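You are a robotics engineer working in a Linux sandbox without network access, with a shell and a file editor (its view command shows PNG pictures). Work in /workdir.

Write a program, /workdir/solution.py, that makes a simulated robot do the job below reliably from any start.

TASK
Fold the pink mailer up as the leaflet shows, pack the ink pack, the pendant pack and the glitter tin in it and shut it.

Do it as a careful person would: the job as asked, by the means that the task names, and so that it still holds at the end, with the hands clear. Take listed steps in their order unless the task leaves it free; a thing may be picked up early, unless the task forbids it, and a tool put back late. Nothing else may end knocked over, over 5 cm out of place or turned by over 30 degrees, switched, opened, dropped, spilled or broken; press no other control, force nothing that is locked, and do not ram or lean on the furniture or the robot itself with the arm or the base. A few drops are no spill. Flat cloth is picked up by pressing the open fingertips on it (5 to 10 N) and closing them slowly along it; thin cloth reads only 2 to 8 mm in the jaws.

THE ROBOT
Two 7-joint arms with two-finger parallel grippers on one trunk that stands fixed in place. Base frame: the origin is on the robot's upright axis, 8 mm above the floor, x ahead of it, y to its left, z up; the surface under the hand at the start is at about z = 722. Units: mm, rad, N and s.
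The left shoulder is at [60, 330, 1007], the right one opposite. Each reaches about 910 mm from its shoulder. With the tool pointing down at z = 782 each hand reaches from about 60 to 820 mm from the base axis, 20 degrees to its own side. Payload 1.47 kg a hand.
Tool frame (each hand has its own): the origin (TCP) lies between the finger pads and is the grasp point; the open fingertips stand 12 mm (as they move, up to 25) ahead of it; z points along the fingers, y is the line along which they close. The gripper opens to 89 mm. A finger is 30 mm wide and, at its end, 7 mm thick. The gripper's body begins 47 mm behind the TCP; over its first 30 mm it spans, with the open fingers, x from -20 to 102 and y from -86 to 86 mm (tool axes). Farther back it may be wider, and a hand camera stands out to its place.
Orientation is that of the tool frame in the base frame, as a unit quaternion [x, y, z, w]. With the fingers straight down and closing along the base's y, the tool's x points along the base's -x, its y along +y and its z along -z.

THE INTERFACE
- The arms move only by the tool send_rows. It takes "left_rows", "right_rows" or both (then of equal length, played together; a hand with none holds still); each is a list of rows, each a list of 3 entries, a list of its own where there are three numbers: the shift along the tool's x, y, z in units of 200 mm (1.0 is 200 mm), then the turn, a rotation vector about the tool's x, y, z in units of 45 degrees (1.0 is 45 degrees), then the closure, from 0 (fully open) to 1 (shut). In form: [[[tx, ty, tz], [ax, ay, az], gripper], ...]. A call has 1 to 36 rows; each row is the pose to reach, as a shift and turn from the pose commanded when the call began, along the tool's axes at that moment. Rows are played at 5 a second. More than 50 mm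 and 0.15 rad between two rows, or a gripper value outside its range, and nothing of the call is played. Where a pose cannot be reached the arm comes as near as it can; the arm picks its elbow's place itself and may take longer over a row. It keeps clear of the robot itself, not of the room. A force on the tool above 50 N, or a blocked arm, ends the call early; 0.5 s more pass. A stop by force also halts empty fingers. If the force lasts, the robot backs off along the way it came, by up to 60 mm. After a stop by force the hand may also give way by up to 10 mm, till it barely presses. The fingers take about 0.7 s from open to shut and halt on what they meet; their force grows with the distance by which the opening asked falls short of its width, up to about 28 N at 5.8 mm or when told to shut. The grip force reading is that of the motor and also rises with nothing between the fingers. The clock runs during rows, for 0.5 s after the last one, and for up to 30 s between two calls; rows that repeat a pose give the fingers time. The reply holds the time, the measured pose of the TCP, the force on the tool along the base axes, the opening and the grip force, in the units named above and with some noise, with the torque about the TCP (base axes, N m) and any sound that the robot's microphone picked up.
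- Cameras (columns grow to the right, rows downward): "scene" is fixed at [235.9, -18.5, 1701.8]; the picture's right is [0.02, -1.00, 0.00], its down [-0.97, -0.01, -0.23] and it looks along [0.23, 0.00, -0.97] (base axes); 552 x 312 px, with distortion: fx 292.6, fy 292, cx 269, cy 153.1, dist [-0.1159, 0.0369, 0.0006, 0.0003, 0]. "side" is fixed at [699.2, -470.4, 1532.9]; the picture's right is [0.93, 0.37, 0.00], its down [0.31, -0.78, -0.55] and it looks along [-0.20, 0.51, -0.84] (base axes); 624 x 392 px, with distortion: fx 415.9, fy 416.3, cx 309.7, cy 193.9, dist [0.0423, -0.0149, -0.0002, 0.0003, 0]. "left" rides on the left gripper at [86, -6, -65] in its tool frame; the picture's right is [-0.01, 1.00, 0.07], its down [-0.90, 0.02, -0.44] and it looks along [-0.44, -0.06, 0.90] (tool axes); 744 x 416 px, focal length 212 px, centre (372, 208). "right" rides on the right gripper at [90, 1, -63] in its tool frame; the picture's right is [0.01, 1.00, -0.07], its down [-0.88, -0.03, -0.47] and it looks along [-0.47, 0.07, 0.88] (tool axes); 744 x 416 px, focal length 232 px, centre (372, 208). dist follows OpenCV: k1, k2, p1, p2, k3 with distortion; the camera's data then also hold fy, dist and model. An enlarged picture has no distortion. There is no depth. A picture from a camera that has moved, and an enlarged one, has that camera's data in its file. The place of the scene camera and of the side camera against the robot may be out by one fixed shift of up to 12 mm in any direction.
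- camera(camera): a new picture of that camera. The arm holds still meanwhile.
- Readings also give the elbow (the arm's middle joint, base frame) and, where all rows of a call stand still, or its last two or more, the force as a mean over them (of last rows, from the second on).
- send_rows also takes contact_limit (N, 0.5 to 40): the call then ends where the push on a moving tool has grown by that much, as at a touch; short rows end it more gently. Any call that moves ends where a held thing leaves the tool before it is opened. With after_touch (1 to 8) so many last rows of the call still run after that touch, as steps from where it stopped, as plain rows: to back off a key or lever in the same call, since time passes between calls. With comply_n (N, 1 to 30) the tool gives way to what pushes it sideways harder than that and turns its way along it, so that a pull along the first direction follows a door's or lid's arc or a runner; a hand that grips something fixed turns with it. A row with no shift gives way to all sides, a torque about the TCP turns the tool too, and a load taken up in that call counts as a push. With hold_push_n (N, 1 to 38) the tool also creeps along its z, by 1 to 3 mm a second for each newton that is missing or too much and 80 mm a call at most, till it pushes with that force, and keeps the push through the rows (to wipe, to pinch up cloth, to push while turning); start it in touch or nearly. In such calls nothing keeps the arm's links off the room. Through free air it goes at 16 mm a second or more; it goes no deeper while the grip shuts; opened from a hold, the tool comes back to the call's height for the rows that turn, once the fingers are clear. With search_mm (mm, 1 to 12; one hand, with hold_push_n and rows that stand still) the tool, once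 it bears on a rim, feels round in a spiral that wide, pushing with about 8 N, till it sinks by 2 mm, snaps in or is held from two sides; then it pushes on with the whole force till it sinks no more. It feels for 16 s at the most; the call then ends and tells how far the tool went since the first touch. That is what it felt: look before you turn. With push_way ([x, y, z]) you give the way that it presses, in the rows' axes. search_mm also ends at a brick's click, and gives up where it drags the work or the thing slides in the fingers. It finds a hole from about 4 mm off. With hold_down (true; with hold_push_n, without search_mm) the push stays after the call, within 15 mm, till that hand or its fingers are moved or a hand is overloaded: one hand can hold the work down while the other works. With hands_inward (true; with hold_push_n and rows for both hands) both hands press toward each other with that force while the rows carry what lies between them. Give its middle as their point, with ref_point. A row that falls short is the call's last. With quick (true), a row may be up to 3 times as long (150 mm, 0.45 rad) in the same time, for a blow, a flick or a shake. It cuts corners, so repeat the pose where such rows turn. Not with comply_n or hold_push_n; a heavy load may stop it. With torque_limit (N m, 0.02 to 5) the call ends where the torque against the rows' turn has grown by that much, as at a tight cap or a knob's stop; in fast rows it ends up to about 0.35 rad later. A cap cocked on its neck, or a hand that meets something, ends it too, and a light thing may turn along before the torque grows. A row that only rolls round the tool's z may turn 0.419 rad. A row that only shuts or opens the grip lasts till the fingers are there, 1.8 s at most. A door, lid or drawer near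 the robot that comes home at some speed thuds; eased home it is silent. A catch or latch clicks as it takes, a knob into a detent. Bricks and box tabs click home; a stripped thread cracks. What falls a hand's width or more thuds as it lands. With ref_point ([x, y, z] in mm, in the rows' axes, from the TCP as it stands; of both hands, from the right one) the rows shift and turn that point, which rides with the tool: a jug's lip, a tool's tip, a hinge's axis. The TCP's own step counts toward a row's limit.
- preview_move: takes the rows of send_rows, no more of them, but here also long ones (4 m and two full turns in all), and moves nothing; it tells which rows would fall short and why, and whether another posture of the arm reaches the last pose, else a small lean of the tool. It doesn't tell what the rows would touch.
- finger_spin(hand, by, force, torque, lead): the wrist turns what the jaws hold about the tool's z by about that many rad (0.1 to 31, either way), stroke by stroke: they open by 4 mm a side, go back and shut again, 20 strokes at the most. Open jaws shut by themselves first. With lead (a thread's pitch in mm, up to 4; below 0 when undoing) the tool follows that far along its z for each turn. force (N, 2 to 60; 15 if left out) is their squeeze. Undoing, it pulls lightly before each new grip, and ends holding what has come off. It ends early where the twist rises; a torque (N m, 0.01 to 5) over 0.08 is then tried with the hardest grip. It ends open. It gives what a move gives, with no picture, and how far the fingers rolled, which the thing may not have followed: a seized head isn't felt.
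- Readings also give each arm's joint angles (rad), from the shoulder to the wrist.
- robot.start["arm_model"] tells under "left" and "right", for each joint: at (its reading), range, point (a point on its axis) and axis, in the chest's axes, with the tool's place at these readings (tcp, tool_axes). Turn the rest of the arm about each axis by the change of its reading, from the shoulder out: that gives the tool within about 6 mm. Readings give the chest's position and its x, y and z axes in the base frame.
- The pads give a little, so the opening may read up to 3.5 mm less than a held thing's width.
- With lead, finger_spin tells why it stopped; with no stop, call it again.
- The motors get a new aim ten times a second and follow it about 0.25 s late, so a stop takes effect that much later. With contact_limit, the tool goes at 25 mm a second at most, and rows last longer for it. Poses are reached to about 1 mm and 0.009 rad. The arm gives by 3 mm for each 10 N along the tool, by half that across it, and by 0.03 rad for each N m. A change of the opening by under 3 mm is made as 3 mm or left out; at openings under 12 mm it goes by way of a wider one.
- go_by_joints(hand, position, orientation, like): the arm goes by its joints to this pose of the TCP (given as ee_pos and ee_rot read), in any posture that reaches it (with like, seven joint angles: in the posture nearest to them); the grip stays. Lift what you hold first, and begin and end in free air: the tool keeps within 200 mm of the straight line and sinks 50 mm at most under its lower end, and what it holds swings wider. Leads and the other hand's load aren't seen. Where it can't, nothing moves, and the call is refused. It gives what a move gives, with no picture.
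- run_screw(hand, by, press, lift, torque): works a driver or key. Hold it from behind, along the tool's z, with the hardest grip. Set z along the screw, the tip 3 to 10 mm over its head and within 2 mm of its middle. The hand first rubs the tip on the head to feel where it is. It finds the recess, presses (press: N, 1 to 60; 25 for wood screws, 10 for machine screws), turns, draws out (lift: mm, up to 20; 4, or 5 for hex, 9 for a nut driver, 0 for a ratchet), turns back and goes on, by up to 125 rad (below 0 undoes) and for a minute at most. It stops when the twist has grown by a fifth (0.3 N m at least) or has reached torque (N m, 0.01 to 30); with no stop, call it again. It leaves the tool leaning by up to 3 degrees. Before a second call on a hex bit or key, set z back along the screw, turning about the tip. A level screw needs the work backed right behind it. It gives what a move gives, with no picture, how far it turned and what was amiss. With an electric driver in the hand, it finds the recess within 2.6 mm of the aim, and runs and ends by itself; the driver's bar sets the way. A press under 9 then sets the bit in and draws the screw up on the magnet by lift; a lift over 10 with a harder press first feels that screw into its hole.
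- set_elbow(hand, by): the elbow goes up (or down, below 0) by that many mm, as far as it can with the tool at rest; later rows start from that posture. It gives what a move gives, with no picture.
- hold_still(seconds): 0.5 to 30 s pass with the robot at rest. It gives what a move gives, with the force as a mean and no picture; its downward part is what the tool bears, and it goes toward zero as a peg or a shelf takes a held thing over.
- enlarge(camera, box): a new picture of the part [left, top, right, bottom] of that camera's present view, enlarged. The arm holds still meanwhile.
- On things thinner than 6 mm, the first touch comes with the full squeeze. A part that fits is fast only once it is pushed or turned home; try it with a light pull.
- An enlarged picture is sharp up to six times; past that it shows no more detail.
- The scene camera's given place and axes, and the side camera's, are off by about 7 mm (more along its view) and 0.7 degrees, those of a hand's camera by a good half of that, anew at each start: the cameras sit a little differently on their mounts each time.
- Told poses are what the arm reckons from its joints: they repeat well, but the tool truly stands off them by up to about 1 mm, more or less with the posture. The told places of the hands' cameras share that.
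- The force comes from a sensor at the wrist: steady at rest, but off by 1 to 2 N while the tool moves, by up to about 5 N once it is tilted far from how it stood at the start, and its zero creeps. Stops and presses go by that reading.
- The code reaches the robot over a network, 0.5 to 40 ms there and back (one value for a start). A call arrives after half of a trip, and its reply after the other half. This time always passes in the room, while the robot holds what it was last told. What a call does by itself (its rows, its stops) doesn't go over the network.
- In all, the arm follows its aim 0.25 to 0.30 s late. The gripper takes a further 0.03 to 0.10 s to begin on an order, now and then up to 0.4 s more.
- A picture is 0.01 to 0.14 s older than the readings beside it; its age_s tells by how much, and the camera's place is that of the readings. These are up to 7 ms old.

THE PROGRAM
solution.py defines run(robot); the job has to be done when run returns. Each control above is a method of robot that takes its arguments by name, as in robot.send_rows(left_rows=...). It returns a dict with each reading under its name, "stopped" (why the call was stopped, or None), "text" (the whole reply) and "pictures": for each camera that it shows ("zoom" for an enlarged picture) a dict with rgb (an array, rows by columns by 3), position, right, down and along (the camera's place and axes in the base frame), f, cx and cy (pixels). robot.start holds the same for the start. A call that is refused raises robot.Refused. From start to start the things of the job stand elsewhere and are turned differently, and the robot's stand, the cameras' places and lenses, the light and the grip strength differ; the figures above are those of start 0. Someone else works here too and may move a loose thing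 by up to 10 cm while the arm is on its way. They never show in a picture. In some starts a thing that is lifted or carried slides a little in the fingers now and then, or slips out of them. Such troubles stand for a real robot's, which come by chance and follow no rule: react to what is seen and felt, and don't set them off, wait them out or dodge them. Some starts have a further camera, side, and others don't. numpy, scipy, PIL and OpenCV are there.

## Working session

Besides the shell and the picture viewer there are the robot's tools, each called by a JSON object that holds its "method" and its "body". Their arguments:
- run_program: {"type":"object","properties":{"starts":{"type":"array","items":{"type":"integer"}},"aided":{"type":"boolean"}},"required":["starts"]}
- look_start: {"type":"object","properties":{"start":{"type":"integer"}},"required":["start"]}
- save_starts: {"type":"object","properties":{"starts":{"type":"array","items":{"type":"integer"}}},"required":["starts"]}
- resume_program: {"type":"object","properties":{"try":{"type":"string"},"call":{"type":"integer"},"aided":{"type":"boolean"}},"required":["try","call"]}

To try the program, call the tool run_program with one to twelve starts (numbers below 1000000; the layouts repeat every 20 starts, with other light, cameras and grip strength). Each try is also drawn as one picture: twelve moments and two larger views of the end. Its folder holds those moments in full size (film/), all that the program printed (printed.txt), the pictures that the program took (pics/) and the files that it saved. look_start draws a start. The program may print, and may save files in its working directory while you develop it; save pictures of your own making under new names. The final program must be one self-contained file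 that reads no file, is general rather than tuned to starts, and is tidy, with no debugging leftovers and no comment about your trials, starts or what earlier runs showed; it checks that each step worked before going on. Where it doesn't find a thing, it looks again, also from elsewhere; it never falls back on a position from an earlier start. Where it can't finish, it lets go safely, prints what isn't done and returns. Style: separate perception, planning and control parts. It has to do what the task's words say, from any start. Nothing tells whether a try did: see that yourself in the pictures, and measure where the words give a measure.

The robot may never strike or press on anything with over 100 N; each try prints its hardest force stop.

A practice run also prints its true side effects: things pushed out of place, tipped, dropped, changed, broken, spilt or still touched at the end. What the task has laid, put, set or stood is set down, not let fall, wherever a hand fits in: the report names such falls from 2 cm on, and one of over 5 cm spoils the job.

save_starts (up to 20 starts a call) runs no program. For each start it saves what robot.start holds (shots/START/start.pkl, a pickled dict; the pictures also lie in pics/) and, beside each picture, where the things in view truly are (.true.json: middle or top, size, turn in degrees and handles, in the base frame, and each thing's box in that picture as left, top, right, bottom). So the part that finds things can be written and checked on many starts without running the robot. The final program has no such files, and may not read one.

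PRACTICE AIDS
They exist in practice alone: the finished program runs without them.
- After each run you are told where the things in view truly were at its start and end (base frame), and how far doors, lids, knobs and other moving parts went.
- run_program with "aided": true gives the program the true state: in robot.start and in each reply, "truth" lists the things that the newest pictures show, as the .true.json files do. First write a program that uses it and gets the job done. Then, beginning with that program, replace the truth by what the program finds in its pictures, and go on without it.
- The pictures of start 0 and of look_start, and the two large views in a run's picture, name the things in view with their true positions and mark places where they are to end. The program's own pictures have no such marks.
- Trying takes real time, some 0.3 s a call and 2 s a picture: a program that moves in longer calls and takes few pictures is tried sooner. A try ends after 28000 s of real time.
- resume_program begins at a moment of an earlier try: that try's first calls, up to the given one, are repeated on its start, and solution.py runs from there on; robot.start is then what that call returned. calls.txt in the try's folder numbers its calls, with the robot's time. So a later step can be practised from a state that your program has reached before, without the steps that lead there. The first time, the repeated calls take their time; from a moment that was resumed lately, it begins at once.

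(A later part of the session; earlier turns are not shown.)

```bash
cd /workdir && ls dev runs | head -100 && cat dev/xlib.py
```

```text
dev:
e1.py
e10.py
e11.py
e12.py
e13.py
e14.py
e15.py
e16.py
e17.py
e18.py
e2.py
e3.py
e4.py
e5.py
e6.py
e7.py
e8.py
e9.py
kin.py
mk.py
rect.py
show.py
xlib.py

runs:
002_start1
003_start1
004_start1
005_start1
006_start1
007_start1
008_start1
009_start1
010_start1
011_start1
012_start1
013_start1
014_start1
015_start1
016_start1
017_start1
018_start1
019_start1
020_start1
021_start1
022_start1
023_start1
024_start1
025_start1
026_start1
027_start1
028_start1
import numpy as np, json, pickle
from scipy.spatial.transform import Rotation as Rot
A=lambda *a: np.array(a,float)
rad=np.radians
def rot(axis,deg): 
    axis=np.array(axis,float); return Rot.from_rotvec(axis/np.linalg.norm(axis)*rad(deg)).as_matrix()
def frame(z,x):
    z=np.array(z,float); z/=np.linalg.norm(z); x=np.array(x,float); x=x-z*(x@z); x/=np.linalg.norm(x)
    return np.c_[x,np.cross(z,x),z]
LOG=open('log.txt','w')
def log(*a): print(*a,file=LOG,flush=True)
np.set_printoptions(precision=1,suppress=True,linewidth=200)
f1=lambda v: ','.join('%.1f'%a for a in v)
sh=lambda n: ''.join(w[0] for w in n.split()).upper()
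OT={'left':'right','right':'left'}
class X:
    def __init__(s,robot):
        s.r=robot; s.last=robot.start; s.cmd={}; s.g={}; s.n=0
        s.O=np.zeros(3); s.B=np.eye(3); s.T={'pink mailer':s.M0}; s.setbox()
        for h in('left','right'):
            s.sync(h); s.g[h]=float(np.clip(1-s.last[h+'_finger_gap']/89,0,1))
            if s.g[h]>.93: s.g[h]=1.
        s.tr(robot.start)
    def tr(s,r):
        for t in r.get('truth') or []: s.T[t['name'].replace('pink mailer ','')]=t
    def setbox(s):
        t=s.T['pink mailer']; s.O=A(*t['centre'][:2],s.Z0); s.B=rot([0,0,1],t['yaw']+90)
    def meas(s,h): return A(*s.last[h+'_ee_pos']),Rot.from_quat(s.last[h+'_ee_rot']).as_matrix()
    def sync(s,h): s.cmd[h]=s.meas(h)
    def W(s,p,R): return s.O+s.B@p, s.B@R
    def L(s,p,R): return s.B.T@(p-s.O), s.B.T@R
    def tip(s,h,cmd=False):
        p,R=s.L(*(s.cmd[h] if cmd else s.meas(h))); return p+R[:,2]*25,R
    def call(s,name,**k):
        r=getattr(s.r,name)(**k); s.n+=1
        if 'left_ee_pos' in r: s.last=r
        s.tr(r); return r
    def rep(s,h,tag=''):
        r=s.last; extra=[l for l in r['text'].split('\n') if not l.startswith(('time_s','left_','right_','chest','stopped in','left joints allow','right joints allow'))]
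        st=(r['stopped'] or ''); st='T' if 'as much as was asked' in st else st[:110]
        e=s.tip(h)[0]-s.tip(h,1)[0]
        if tag or extra or len(st)>1 or abs(e).max()>8: log(f"#{s.n} {tag} {h[0]}",f1(s.tip(h)[0]),*(['e',f1(e)] if abs(e).max()>1.3 else []),'F',f1(s.F(h)),*(['gap',r[h+'_finger_gap']] if .5<r[h+'_finger_gap']<88 else []),*(['oF',f1(s.F(OT[h]))] if abs(s.F(OT[h])).max()>2 else []),st,' '.join(extra)[:160])
    def dense(s,h,wps,step,astep):
        p,R=s.cmd[h]; g=s.g[h]; out=[]
        for w in wps:
            R1=w[1] if len(w)>1 and w[1] is not None else s.B.T@R
            p1,R1=s.W(A(*w[0])-R1[:,2]*25,R1); g1=w[2] if len(w)>2 else g
            rv=Rot.from_matrix(R.T@R1).as_rotvec()
            t0,t1=p+R[:,2]*25,p1+R1[:,2]*25
            n=max(1,int(np.ceil(max(np.linalg.norm(p1-p)/step,np.linalg.norm(rv)/astep))))
            for i in range(1,n+1):
                Ri=R@Rot.from_rotvec(rv*i/n).as_matrix()
                out.append((t0+(t1-t0)*i/n-Ri[:,2]*25,Ri,g+(g1-g)*i/n))
            p,R,g=p1,R1,g1
        return out
    def move(s,**k):
        r=s.move1(**k)
        if 'held thing left' in (r['stopped'] or ''): r=s.move1(**{a:(b[-1:] if a in OT else b) for a,b in k.items()})
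        return r
    def move1(s,step=30,astep=.13,tag='',**k):
        D={h:s.dense(h,k.pop(h),step,astep) for h in('left','right') if h in k}
        n=max(map(len,D.values()))
        for h in D: D[h]+=[D[h][-1]]*(n-len(D[h]))
        for i in range(0,n,36):
            a={}
            for h,d in D.items():
                p0,R0=s.cmd[h]
                a[h+'_rows']=[[(R0.T@(p-p0)/200).tolist(),(Rot.from_matrix(R0.T@R).as_rotvec()/rad(45)).tolist(),float(g)] for p,R,g in d[i:i+36]]
            r=s.call('send_rows',**a,**k)
            for h,d in D.items():
                e=d[i:i+36][-1]; s.g[h]=e[2]
                if r['stopped'] or 'out of reach' in r['text'] or 'hold_push_n' in k or 'comply_n' in k: s.sync(h)
                else: s.cmd[h]=e[:2]
            if r['stopped'] or 'out of reach' in r['text']: break
        for h in D: s.rep(h,tag)
        return r
    def go(s,h,*wps,**k): return s.move(**{h:list(wps)},**k)
    def jump(s,h,tip,R,like=None):
        p,Rw=s.W(A(*tip)-R[:,2]*25,R)
        k={'like':like} if like is not None else {}
        s.call('go_by_joints',hand=h,position=p.tolist(),orientation=Rot.from_matrix(Rw).as_quat().tolist(),**k)
        s.cmd[h]=(p,Rw); s.rep(h); log('   q',h,f1(s.last[h+'_joint angles']))
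    def look(s,cam='scene',at=(40,0,30),size=330,tag=''):
        c=s.cams[cam]; d=s.O+s.B@A(*at)-A(*c['position']); z=d@A(*c['along'])
        x=c['cx']+c['f']*(d@A(*c['right']))/z; y=c['cy']+c['f']*(d@A(*c['down']))/z; w=c['f']*size/z
        r=s.call('enlarge',camera=cam,box=[int(max(0,x-w)),int(max(0,y-w*.6)),int(x+w),int(min(2*c['cy']-8,y+w*.6))])
        s.state(r,tag); return r
    def state(s,r,tag=''):
        t=s.T['pink mailer']
        log(f'#{s.n} LOOK {tag}',t['centre'],t['yaw'],t['tilt'],*sorted(f"{sh(t['name'][12:])}={t['now']:.0f}" for t in r.get('truth') or [] if abs(t.get('now',0))>.5))

    def touch(s,h,to,lim=3,tag='touch'):
        return s.go(h,(to,),step=2,contact_limit=lim,tag=tag)
    def F(s,h): return s.B.T@A(*s.last[h+'_wrist_force'])
def DN(deg): return frame([0,0,-1],[np.cos(rad(deg)),np.sin(rad(deg)),0])
def catch(x,h,p,d,need=6,far=14):
    """tip from p along d on the table till the edge pushes back; returns the command"""
    p=A(*p); d=A(*d)
    for k in np.arange(2,far,1.5):
        x.go(h,(p+d*k,),step=1); F=x.F(h)
        if F[2]<5: p[2]-=.5
        if -F@d>need+.5*max(0,F[2]): break
    x.rep(h,'caught'); return x.tip(h)[0],x.tip(h,1)[0]
def hold(x,h,p,n=30,bias=(0,0,0)):
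    x.go(h,([p[0],p[1],15],None,1),([p[0],p[1],5],None,1))
    x.go(h,*[([p[0],p[1],5],)]*3,hold_push_n=n,hold_down=True,tag='hold')
    for i in range(2):
        d=(x.F(h)-A(*bias))*A(1,1,0)/5
        R=x.tip(h)[1]
        x.call('send_rows',**{h+'_rows':[[(R.T@d/200*k).tolist(),[0,0,0],1] for k in(.5,1,1)]},hold_push_n=n,hold_down=True); x.sync(h); x.rep(h,'hold')
def hold2(x,h,p,R,g=0,n=32,bias=(0,0,0)):
    zt=-13 if g==0 else 0; yy=50 if g==0 else 6
    c=np.array([R@A(a,b,zt) for a in(-15,15) for b in(-yy,yy)]); c=c[c[:,2]<c[:,2].min()+1].mean(0)
    x.go(h,(A(p[0],p[1],25)-c,R,g),(A(p[0],p[1],4)-c,R,g))
    k=dict(hold_push_n=n,hold_down=True,push_way=(R.T@A(0,0,-1)).tolist())
    x.go(h,*[(A(p[0],p[1],4)-c,)]*3,**k)
    d=(x.F(h)-A(*bias))*A(1,1,0)/2
    x.call('send_rows',**{h+'_rows':[[(R.T@d/200*i).tolist(),[0,0,0],g] for i in(.5,1,1)]},**k); x.sync(h); x.rep(h,'hold')
def walk(x,h,e,d,r,side,top=50):
    """e: edge point, d: inward, r: flap length, side: direction of the second (lower) finger"""
    e=A(*e); d=A(*d); side=A(*side); Z=A(0,0,1); R0=frame(-Z,-d)
    def pose(f,s,w,tilt,yaw):
        R=rot(np.cross(-side,d),yaw)@rot(np.cross(Z,side),tilt)@R0
        c=R0.T@(d*15.5+side*f*47.5+Z*13)
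        return (e+side*f*47.5+d*s+Z*w-R@c,R,0)
    x.go(h,pose(-1,-4,25,-2,4),pose(-1,-4,4,-2,4)); x.go(h,pose(-1,-4,-2,-2,4),step=2)
    p0=pose(-1,-4,-2.5,-2,4)[0]
    m,c=catch(x,h,p0,d,7,18); s0=(m-p0)@d-4; pre=(c-m)@d; log('s0 pre',s0,pre)
    sag=lambda w: r-np.sqrt(r*r-w*w)
    x.go(h,*[pose(-1,s0+pre+sag(w),w,-2+w*.7,4) for w in(0,3,6,9,12)],step=1.5,tag='up')
    x.go(h,pose(-1,s0+pre+sag(12),12,6.4,0),pose(1,s0+pre+sag(12),1.4,6.4,-3),step=2,astep=.03,tag='over')
    x.go(h,pose(1,s0+pre+sag(14),3,0,-3),pose(1,s0+pre+sag(14),3,0,0),step=2,astep=.03,tag='both')
    for a in range(20,top+1,10):
        w=r*np.sin(rad(a)); x.go(h,pose(1,s0+pre*.5+sag(w),w-11,0,0),step=3,tag=f'a{a}')

def unhold(x,h,up=20):
    x.go(h,(x.tip(h)[0]+A(0,0,up),),step=10); x.sync(h)
SG={'left':1,'right':-1}
def LEAN(h,az,out=0,fwd=0):
    s=SG[h]; return rot([0,1,0],-fwd)@rot([1,0,0],-s*out)@DN(s*az)
def gripfront(x,h,a=75,v=45):
    s=SG[h]; R=LEAN(h,90,20); u=-71.4-52*np.cos(rad(a))
    x.go(h,([u,s*(v+25),105],R,.5),([u,s*v,38],))
    x.go(h,([-73,s*v,38],None,.8),([-71.4,s*v,38],None,1),([-71.4,s*v,38],None,1),([-71.4,s*v,38],None,1),([-71.4,s*v,36],),tag='grip')
def earpose(h,back,a,phi,r,hh,R):
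    s=SG[h]; k=1 if back else -1
    eh=A(k*np.cos(rad(a)),0,np.sin(rad(a))); ei=A(-k*np.sin(rad(a)),0,np.cos(rad(a))); eo=A(0,s,0)
    c,sn=np.cos(rad(phi)),np.sin(rad(phi)); n=sn*eo-c*ei
    off=max(abs(n@R[:,0])*15.5+abs(n@R[:,1])*6,abs(n@R[:,0])*8+abs(n@R[:,1])*13+10*(n@R[:,2]))+1.5
    return (A(k*71.4,s*110,1.5)+hh*eh+r*(c*eo+sn*ei)+n*off,R,1)
def backear(x,h,top=170):
    s=SG[h]; I=np.interp
    w=[earpose(h,1,I(p,[40,100],[85,68]),p,42,I(p,[0,90,150],[24,20,14]),LEAN(h,90,I(p,[60,120],[40,12]),I(p,[20,70],[0,12]))) for p in range(0,top+1,10)]
    x.go(h,([125,s*230,110],w[0][1],1),([125,s*152,26],))
    x.go(h,*w[:5],step=12,tag='e40'); x.look('scene',(40,s*110,40),130)
    x.go(h,*w[5:10],step=12,tag='e90'); x.look('scene',(40,s*110,40),130)
    x.go(h,*w[10:],step=12,tag='etop'); x.look('side',(40,s*110,40),130)
    x.go(h,*w[:6:-1],step=12); x.go(h,(w[7][0]-w[7][1][:,2]*90,))
def frontear(x,h,top=170):
    s=SG[h]; I=np.interp
    w=[earpose(h,0,90,p,40,35,LEAN(h,90,10)) for p in range(-30,top+1,10)]
    x.go(h,(w[0][0]+A(0,10,65),w[0][1],1),w[0])
    x.go(h,*w,step=12,tag='ftop'); x.look('side',(-40,s*110,40),130)
    x.go(h,*w[:9:-1],step=12); x.go(h,(w[10][0]+A(0,20,80),))
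def ztip(g): return 25-54.4+np.sqrt(55**2-(g/2-8.5)**2)
def handlook(x,h,box=(152,100,592,375)):
    x.state(x.call('enlarge',camera=h,box=list(box)))
def tiltbox(x,h,deg,lift,v=45):
    s=SG[h]; T=rot([1,0,0],-s*deg); c=A(0,s*113,0)
    x.go(h,(c+T@(A(-71.4,s*v,36)-c)+A(0,0,lift),T@LEAN(h,90,20),1),step=4,astep=.02,tag='tilt')
def flappose(h,a,r=128,u=-25):
    s=SG[h]; R=LEAN(h,0,42,18); n=A(0,s*np.sin(rad(a)),-np.cos(rad(a)))
    p=A(u,s*(113.3+r*np.cos(rad(a))),1.5+r*np.sin(rad(a)))+n*(1.5+max(0,(141-r)*np.tan(rad(48-a))))
    p=p+R[:,2]*10+R[:,1]*13*np.sign(R[:,1]@n)
    return (p-R[:,2]*max(0,(11-p[2])/-R[2,2]),R,1)
def rollpose(h,d,u=-25):
    s=SG[h]; I=np.interp; r=I(d,[20,80],[52,35]); lean=I(d,[60,90,180],[42,35,0]); t=rad(d)
    V=113.3-6.6*np.sin(t/2)-r*np.sin(t)+1.5*np.cos(t); w=69.6+6.6*np.cos(t/2)+r*np.cos(t)+1.5*np.sin(t)
    R=LEAN(h,0,lean,18); g=(114.8+I(d,[90,120,180],[9,2,2])-V)/np.cos(rad(lean)) if d>=80 else I(d,[0,50,80],[0,55,60])
    y=R[:,1]*np.sign(R[1,1]*s); n=A(0,s*np.cos(t),np.sin(t))
    p=A(u,s*V,w)+n*max(0,6*(y@n))+n*15*abs(R[:,0]@n)
    return (p+y*g/2+R[:,2]*(25-ztip(g)),R,1-g/89)

def earhold(x,h,n=12):
    s=SG[h]; R=LEAN(h,90)
    P=lambda u,w,g: ([u,s*112,w-(25-ztip(g))],R,1-g/89)
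    x.go(h,P(-10,110,89),P(0,80,89)); x.go(h,P(0,75,89),P(0,71,87),P(0,68,80),P(0,65,73),P(0,63,66),P(0,62,66),step=1.5,tag='ears')
    x.go(h,*[P(0,62,66)]*3,hold_push_n=n,hold_down=True,tag='hold')
def apose(h,V,w,g,lean,u=-25,fwd=18):
    s=SG[h]; R=LEAN(h,0,lean,fwd); y=R[:,1]*np.sign(R[1,1]*s)
    return (A(u,s*V,w+15*abs(R[2,0]))+y*g/2+R[:,2]*(25-ztip(g)),R,1-g/89)
def roll2(h,d,u=-22):
    I=np.interp; t=rad(d); a=rad(min(95,max(d/2,d-14))); r=I(d,[90,150],[50,56]); lean=I(d,[40,90,130],[42,25,0])
    V=113.3-6.6*np.sin(a)-r*np.sin(t)+1.5*np.cos(t); w=69.6+6.6*np.cos(a)+r*np.cos(t)+1.5*np.sin(t)
    k=max(0,6*np.cos(t+rad(lean))); V+=k*np.cos(t); w+=k*np.sin(t)
    g=(114.8+I(d,[85,110,180],[8,1,0])-V)/np.cos(rad(lean)) if d>=70 else I(d,[0,50,70],[0,65,72])
    return apose(h,V,w,g,lean,u)
```

```bash
cd /workdir && for f in mk show e5 e6 e8 e9 e10 e11 e12 e13 e14 e15 e16 e17 e18; do echo "=== $f"; cat dev/$f.py; done
```

```text
=== mk
import sys,json,glob,os
exp,start=sys.argv[1],sys.argv[2]
cams={c:json.load(open(f'/workdir/shots/{start}/pics/000_{c}.json')) for c in('scene','side')}
m=json.load(open(f'/workdir/shots/{start}/pics/000_scene.true.json'))['things'][0]
open('/workdir/solution.py','w').write(open('/workdir/dev/xlib.py').read()+f'\nX.cams={cams!r}\nX.M0={m!r}\nX.Z0={m["foot_top_z"][0]}\n'+open(exp).read()+'''
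_run=run
def run(robot):
    try: _run(robot)
    except Exception:
        import traceback; log(traceback.format_exc()[-500:])
''')
=== show
import cv2,numpy as np,glob,sys
d=sorted(glob.glob('/workdir/runs/*'))[-1]
print(d); 
try: print(open(d+'/log.txt').read()[-int(sys.argv[2]) if len(sys.argv)>2 else -9000:])
except OSError: pass
f=sorted(glob.glob(d+'/pics/*zoom.png')); n=int(sys.argv[1]) if len(sys.argv)>1 else 3
if f:
    ims=[cv2.resize(cv2.imread(i),(480,300),interpolation=cv2.INTER_AREA) for i in f]; ims+=[ims[0]*0]*(-len(ims)%n)
    cv2.imwrite('/workdir/v/a.png',np.vstack([np.hstack(ims[i:i+n]) for i in range(0,len(ims),n)]))
=== e5
def run(robot):
    x=X(robot); x.setbox()
    RL=rot([1,0,0],-22)@DN(90)
    x.jump('left',[0,80,200],RL,like=[1.15,-.3,-.6,2.0,-.2,1.3,2.4])
    x.go('right',([-150,-100,200],DN(180)))
    hold2(x,'left',[15,20],RL,bias=(4,0,0))
    def LK(t): x.look('side',(-60,0,30),170,t); return x.T['front wall']['now']
    walk(x,'right',[-139,-20,0],[1,0,0],67.6,[0,-1,0],40)
    if LK('')<5: return
    P=lambda u,w: A(u-15.5,-45,w-13)
    def force(t):
        x.call('hold_still',seconds=1); log('   F',f1(x.F('right')),f1(x.tip('right')[0]-P(0,0))); return LK(t)
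    x.go('right',(P(-130,20),),(P(-143,3),),step=5); force('rel')
    if x.T['front wall']['now']<5: walk(x,'right',[-139,-20,0],[1,0,0],67.6,[0,-1,0],40)
    for top in(60,90,110,130,150):
        w=[(P(-143,3),)]+[(P(-71.4-66*np.cos(rad(b))-1.5*np.sin(rad(b)),67*np.sin(rad(b))-11),) for b in range(20,min(top,90)+1,10)]
        for b in range(100,top+1,10):
            w.append((P(-71.4-55*np.cos(rad(b))-1.5*np.sin(rad(b)),1.5+55*np.sin(rad(b))-1.5*np.cos(rad(b))),))
        x.go('right',*(w[3:] if x.tip('right')[0][2]>0 else w),step=8); force(f'top{top}')
        x.go('right',*w[::-1],step=8)
        if force('rel')<8: return
        if top==60: x.go('left',([15,20,40],)); hold2(x,'left',[35,85],RL,1)
        if top==90:
            x.call('hold_still',seconds=15); LK('later')
    x.call('hold_still',seconds=15); LK('later')
=== e6
def run(robot):
    x=X(robot)
    def LK(t): x.look('side',(-60,0,30),190,t); x.setbox(); return x.T['front wall']['now']
    LK('')
    RL=rot([1,0,0],-22)@DN(90)
    unhold(x,'left'); hold2(x,'left',[35,60],RL,1,bias=(4,0,0))
    R=rot([0,1,0],-15)@rot([1,0,0],10)@DN(180)
    P=lambda u,w: A(u-15,-25,w-4)
    def force(t):
        x.call('hold_still',seconds=1); log('   F',f1(x.F('right')),f1(x.tip('right')[0]-P(0,0))); return LK(t)
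    x.go('right',(P(-146,30),R,0),(P(-146,30),R,1),(P(-146,11),R,1))
    a=LK('')
    for top in(70,90,90,110,130,150):
        rr=lambda b: np.interp(b,[20,70],[64,52])
        w=[(P(-146,11),),(P(-134,12),)]+[(P(-71.4-rr(b)*np.cos(rad(b))-1.5*np.sin(rad(b)),1.5+rr(b)*np.sin(rad(b))-1.5*np.cos(rad(b))),) for b in range(20,top+1,10)]
        x.go('right',*w,step=8); force(f'top{top}')
        x.go('right',*w[::-1],step=8)
        if force('rel')<8: return
        if top==110:
            x.call('hold_still',seconds=15); LK('later')
    x.call('hold_still',seconds=15); LK('later')
=== e8
def run(robot):
    x=X(robot)
    def LK(t): x.look('scene',(40,0,60),300,t); x.setbox()
    LK('')
    unhold(x,'left')
    RL=rot([0,1,0],12)@rot([1,0,0],-20)@DN(90)
    x.go('left',([108,60,40],RL,1)); hold2(x,'left',[108,60],RL,1,28)
    x.go('right',([-160,-40,160],))
    RR=rot([1,0,0],20)@DN(-90)
    x.jump('right',[-77,-70,150],RR,like=[1.15,-.3,-.6,2.0,-.2,1.3,2.4])
    LK('')
    x.go('right',([-78,-55,90],None,.55),([-75,-45,38],None,.55)); x.go('right',([-71.4,-45,38],None,.8),([-71.4,-45,38],None,1),([-71.4,-45,38],None,1),tag='grip')
    def arc(b):
        T=rot([0,1,0],b*.2)
        return (A(71.4-142.8*np.cos(rad(b)),-45,1.5+142.8*np.sin(rad(b)))+T@A(0,0,36.5),T@RR)
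    for a,b in((5,30),(35,60),(65,80)):
        x.go('right',*[arc(b) for b in range(a,b+1,5)],tag=f'b{b}'); x.look('side',(40,0,60),300)
    x.go('right',*[arc(b) for b in range(75,39,-5)],tag='b40'); x.look('side',(40,0,60),300)
    unhold(x,'left'); x.go('left',([120,90,100],),([120,280,160],))
    x.go('right',*[arc(b) for b in range(35,-1,-5)],tag='b0')
    x.go('right',([-73,-45,38],None,.6),([-75,-45,38],),([-78,-60,110],)); LK('creased'); x.look('side',(40,0,60),300)
=== e9
def run(robot):
    x=X(robot)
    def LK(t): x.look('scene',(20,0,60),300,t); x.setbox()
    LK('')
    RR=rot([1,0,0],25)@DN(-90)
    x.go('right',([-60,-100,130],),([0,-215,110],RR,0)); hold2(x,'right',[0,-215],RR,0,20)
    LK('')
    a=27
    RL=rot([1,0,0],-35)@DN(90)
    def P(th,r,dv=0): 
        return (A(71.4+r*np.cos(rad(th))+7,125+dv,r*np.sin(rad(th))),RL,1)
    p=P(a,200)[0]
    x.go('left',([p[0]+15,200,p[2]+50],RL,1),([p[0]+15,150,p[2]-30],),([p[0]+10,115,p[2]-30],)); LK('')
    w=[P(th,np.interp(th,[30,60,90],[170,160,155]),np.interp(th,[30,90],[-15,-15])) for th in range(int(a),150,4)]
    for i in range(0,len(w),6):
        x.go('left',*w[i:i+6],tag='sweep'); x.look('scene',(20,0,60),300)
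    x.go('left',*[P(th,155,-15) for th in range(144,56,-6)]); x.go('left',(x.tip('left')[0]+A(0,110,20),)); LK('done')
=== e10
def run(robot):
    x=X(robot)
    def LK(t): x.look('scene',(60,0,60),200,t); x.setbox()
    LK('')
    def P(th):
        f=lambda a,b: np.interp(th,[100,128],[a,b])
        r=f(155,58); R=rot([0,1,0],f(0,15))@rot([1,0,0],-f(35,10))@DN(90)
        n=A(np.sin(rad(th)),0,-np.cos(rad(th)))
        off=abs(n@R[:,0])*15+abs(n@R[:,1])*6+1.5
        return (A(71.4+r*np.cos(rad(th)),f(110,40),1.5+r*np.sin(rad(th)))+n*off,R,1)
    x.go('left',(P(56)[0]+A(0,80,0),))
    for top in(150,157,163):
        w=[P(t) for t in list(range(56,top-1,4))+[top]]
        x.go('left',*w,tag='in'); x.look('scene',(60,0,30),70)
        x.go('left',*w[::-2],w[0]); LK(f'rel{top}')
    x.go('left',(x.tip('left')[0]+A(0,110,20),)); LK('done')
=== e11
def run(robot):
    x=X(robot)
    def LK(t): x.look('scene',(20,0,40),240,t); x.setbox()
    LK('')
    unhold(x,'right'); x.go('right',([0,-215,110],))
    gripfront(x,'right',71); LK('')
    backear(x,'left'); LK('')
    frontear(x,'left'); LK('')
    x.go('right',([-75,-45,38],None,.5),([-80,-45,38],),([-85,-70,105],),([0,-220,130],))
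    gripfront(x,'left',71); LK('')
    backear(x,'right',160); LK('')
    frontear(x,'right',160); LK('')
=== e12
def run(robot):
    x=X(robot)
    def LK(t): x.look('scene',(0,-120,40),150,t)
    LK(''); x.setbox()
    h='right'
    p=flappose(h,13)
    x.go(h,([-20,-300,120],p[1],1)); log(f1(x.last['right_joint angles']))
    tiltbox(x,'left',7,12); LK('tilted')
    x.go(h,(p[0]+A(0,-35,0),),p,tag='under'); handlook(x,h)
    x.go(h,flappose(h,16),flappose(h,19),step=5)
    tiltbox(x,'left',0,0); handlook(x,h)
    for a0,a1 in((20,45),(50,70),(75,90)):
        x.go(h,*[flappose(h,a) for a in range(a0,a1+1,5)],step=8,tag=f'a{a1}'); handlook(x,h)
    LK('')
    for a0,a1 in((10,60),(70,90),(100,120)):
        x.go(h,*[rollpose(h,a) for a in range(a0,a1+1,10)],step=3,tag=f'd{a1}'); handlook(x,h)
    LK(''); log(f1(x.last['right_joint angles']))
    for a0,a1 in((130,150),(160,180)):
        x.go(h,*[rollpose(h,a) for a in range(a0,a1+1,10)],step=3,astep=.03,tag=f'd{a1}'); handlook(x,h)
    LK('')
=== e13
def run(robot):
    x=X(robot)
    def LK(t): x.look('scene',(0,0,40),200,t)
    LK(''); x.setbox()
    h='right'
    p=flappose(h,12)
    x.go(h,([-20,-300,120],p[1],1))
    tiltbox(x,'left',7,12)
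    x.go(h,(p[0]+A(0,-35,0),),p,tag='under')
    tiltbox(x,'left',0,0); handlook(x,h)
    x.go(h,*[flappose(h,a) for a in range(15,96,5)],step=8,tag=f'a95')
    x.go(h,*[flappose(h,a) for a in range(90,29,-10)]); LK('rel')
    x.go('left',([-73,45,38],None,.5),([-78,45,38],),([-80,70,110],)); LK(''); x.setbox()
    earhold(x,'left'); handlook(x,'left'); LK(''); x.setbox()
    x.go(h,*[flappose(h,a) for a in range(30,91,10)],tag=f'a90'); handlook(x,h)
    for a0,a1 in((10,60),(70,90),(100,120)):
        x.go(h,*[rollpose(h,a) for a in range(a0,a1+1,10)],step=3,tag=f'd{a1}'); handlook(x,h)
    LK('')
    for a0,a1 in((130,150),(160,180)):
        x.go(h,*[rollpose(h,a) for a in range(a0,a1+1,10)],step=3,astep=.03,tag=f'd{a1}'); handlook(x,h)
    LK('')
=== e14
def run(robot):
    x=X(robot)
    def LK(t): x.look('scene',(0,0,40),200,t)
    LK(''); x.setbox()
    h='right'
    earhold(x,'left'); handlook(x,'left'); LK(''); x.setbox()
    x.go(h,*[flappose(h,a) for a in range(30,91,10)],tag=f'a90'); handlook(x,h)
    for a0,a1 in((10,60),(70,90),(100,120),(130,150),(160,180)):
        x.go(h,*[rollpose(h,a) for a in range(a0,a1+1,10)],step=3,astep=.03,tag=f'd{a1}'); handlook(x,h)
    p,R,g=rollpose(h,180); p[1]=-110
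    x.go(h,(p,R,1),(p,R,1),(p,R,1),tag='pinch'); handlook(x,h)
    for d in(3,6,9,12):
        x.go(h,(p-A(0,0,d),),step=1,tag='down'); handlook(x,h)
        if x.F(h)[2]>30: break
    x.go(h,(p,R,.6),(p,R,.6),(p+A(0,0,60),)); handlook(x,h); LK('')
=== e15
def run(robot):
    x=X(robot)
    def LK(t): x.look('scene',(0,0,40),200,t)
    LK(''); x.setbox()
    h='right'
    for w in(73,71,69,67):
        x.go(h,apose(h,100,w,60,35),step=3,tag=f'w{w}'); handlook(x,h)
    x.go(h,apose(h,73,65,60,33),step=3,tag=f'out'); handlook(x,h)
    for a0,a1 in((110,120),(130,150),(160,180)):
        x.go(h,*[rollpose(h,a) for a in range(a0,a1+1,10)],step=3,astep=.03,tag=f'd{a1}'); handlook(x,h)
    p,R,g=rollpose(h,180); p[1]=-110
    x.go(h,(p,R,1),(p,R,1),(p,R,1),tag='pinch'); handlook(x,h)
    x.go(h,(p,R,.8),(p,R,.8),(p,R,.8)); handlook(x,h)
    for w in(18,14,10,7):
        x.go(h,apose(h,102,w,16,0,-20,25),step=3,tag=f'deep{w}'); handlook(x,h)
        if x.F(h)[2]>8: break
    p=x.tip(h,1)[0]
    x.go(h,(p,None,1),(p,None,1),(p,None,1),tag='pinch'); handlook(x,h)
    x.go(h,(p,None,.7),(p,None,.7),(p+A(0,0,40),)); handlook(x,h)
=== e16
def run(robot):
    x=X(robot)
    def LK(t): x.look('scene',(0,0,40),60,t)
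    LK(''); x.setbox()
    h='right'; x.g['left']=1-66/89
    x.go('left',([-2,112,66-(25-ztip(66))],LEAN('left',90),1-66/89),step=2,tag='relax'); LK('')
    for a0,a1 in((70,90),(100,120),(130,150),(160,180)):
        x.go(h,*[rollpose(h,a) for a in range(a0,a1+1,10)],step=3,astep=.03,tag=f'd{a1}'); handlook(x,h)
    LK('')
    p,R,g=rollpose(h,180); p[1]=-110
    x.go(h,(p,R,1),(p,R,1),(p,R,1),tag='pinch'); handlook(x,h)
    x.go(h,(p,R,.75),(p,R,.75),(p,R,.75),tag='open'); handlook(x,h)
=== e17
def run(robot):
    x=X(robot)
    def LK(t): x.look('scene',(0,0,40),200,t)
    LK(''); x.setbox()
    h='right'
    for a0,a1 in((90,120),(125,150),(155,165),(170,175)):
        x.go(h,*[roll2(h,a) for a in range(a0,a1+1,5)],step=3,astep=.03,tag=f'd{a1}'); log(x.last[h+'_grip_force']); handlook(x,h)
    p,R,g=roll2(h,180)
    x.go(h,(p,R,1),(p,R,1),(p,R,1),tag='pinch'); handlook(x,h)
    x.go(h,(p,R,.65),(p,R,.65),(p,R,.65),tag='open'); handlook(x,h); LK('')
=== e18
def run(robot):
    x=X(robot)
    def LK(t): x.look('scene',(0,0,40),200,t)
    LK(''); x.setbox()
    h='right'
    def P(g,w=19,u=-22,fwd=18,cg=None):
        p,R,gg=apose(h,114.8-g,w,g,0,u,fwd); return (p,R,gg if cg is None else cg)
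    for i in range(5):
        x.go(h,P(20,cg=1),P(14,cg=1),P(14,cg=1),P(14,cg=1),tag='pinch'); handlook(x,h)
        if x.last[h+'_finger_gap']<11: break
        x.go(h,P(30),P(36),P(36),tag='open'); x.sync(h); handlook(x,h)
    x.go(h,P(13.5),P(13.5),tag='ease'); x.sync(h); handlook(x,h)
    x.go(h,P(13.5,19,-3,27),step=4,tag='lean')
    x.go(h,P(9.8,19,-3,27),P(9.8,19,-3,27),P(9.8,19,-3,27),tag='snug'); log(x.last[h+'_grip_force']); handlook(x,h)
    for w in(15,12,10,8,6,4,2):
        x.go(h,P(9.8,w,-3,27),step=1.5,tag=f'w{w}'); handlook(x,h)
        if x.F(h)[2]>28: break
    x.go(h,P(25,w,-3,27),P(35,30,-3,27),step=4,tag='open'); handlook(x,h); LK('')
```

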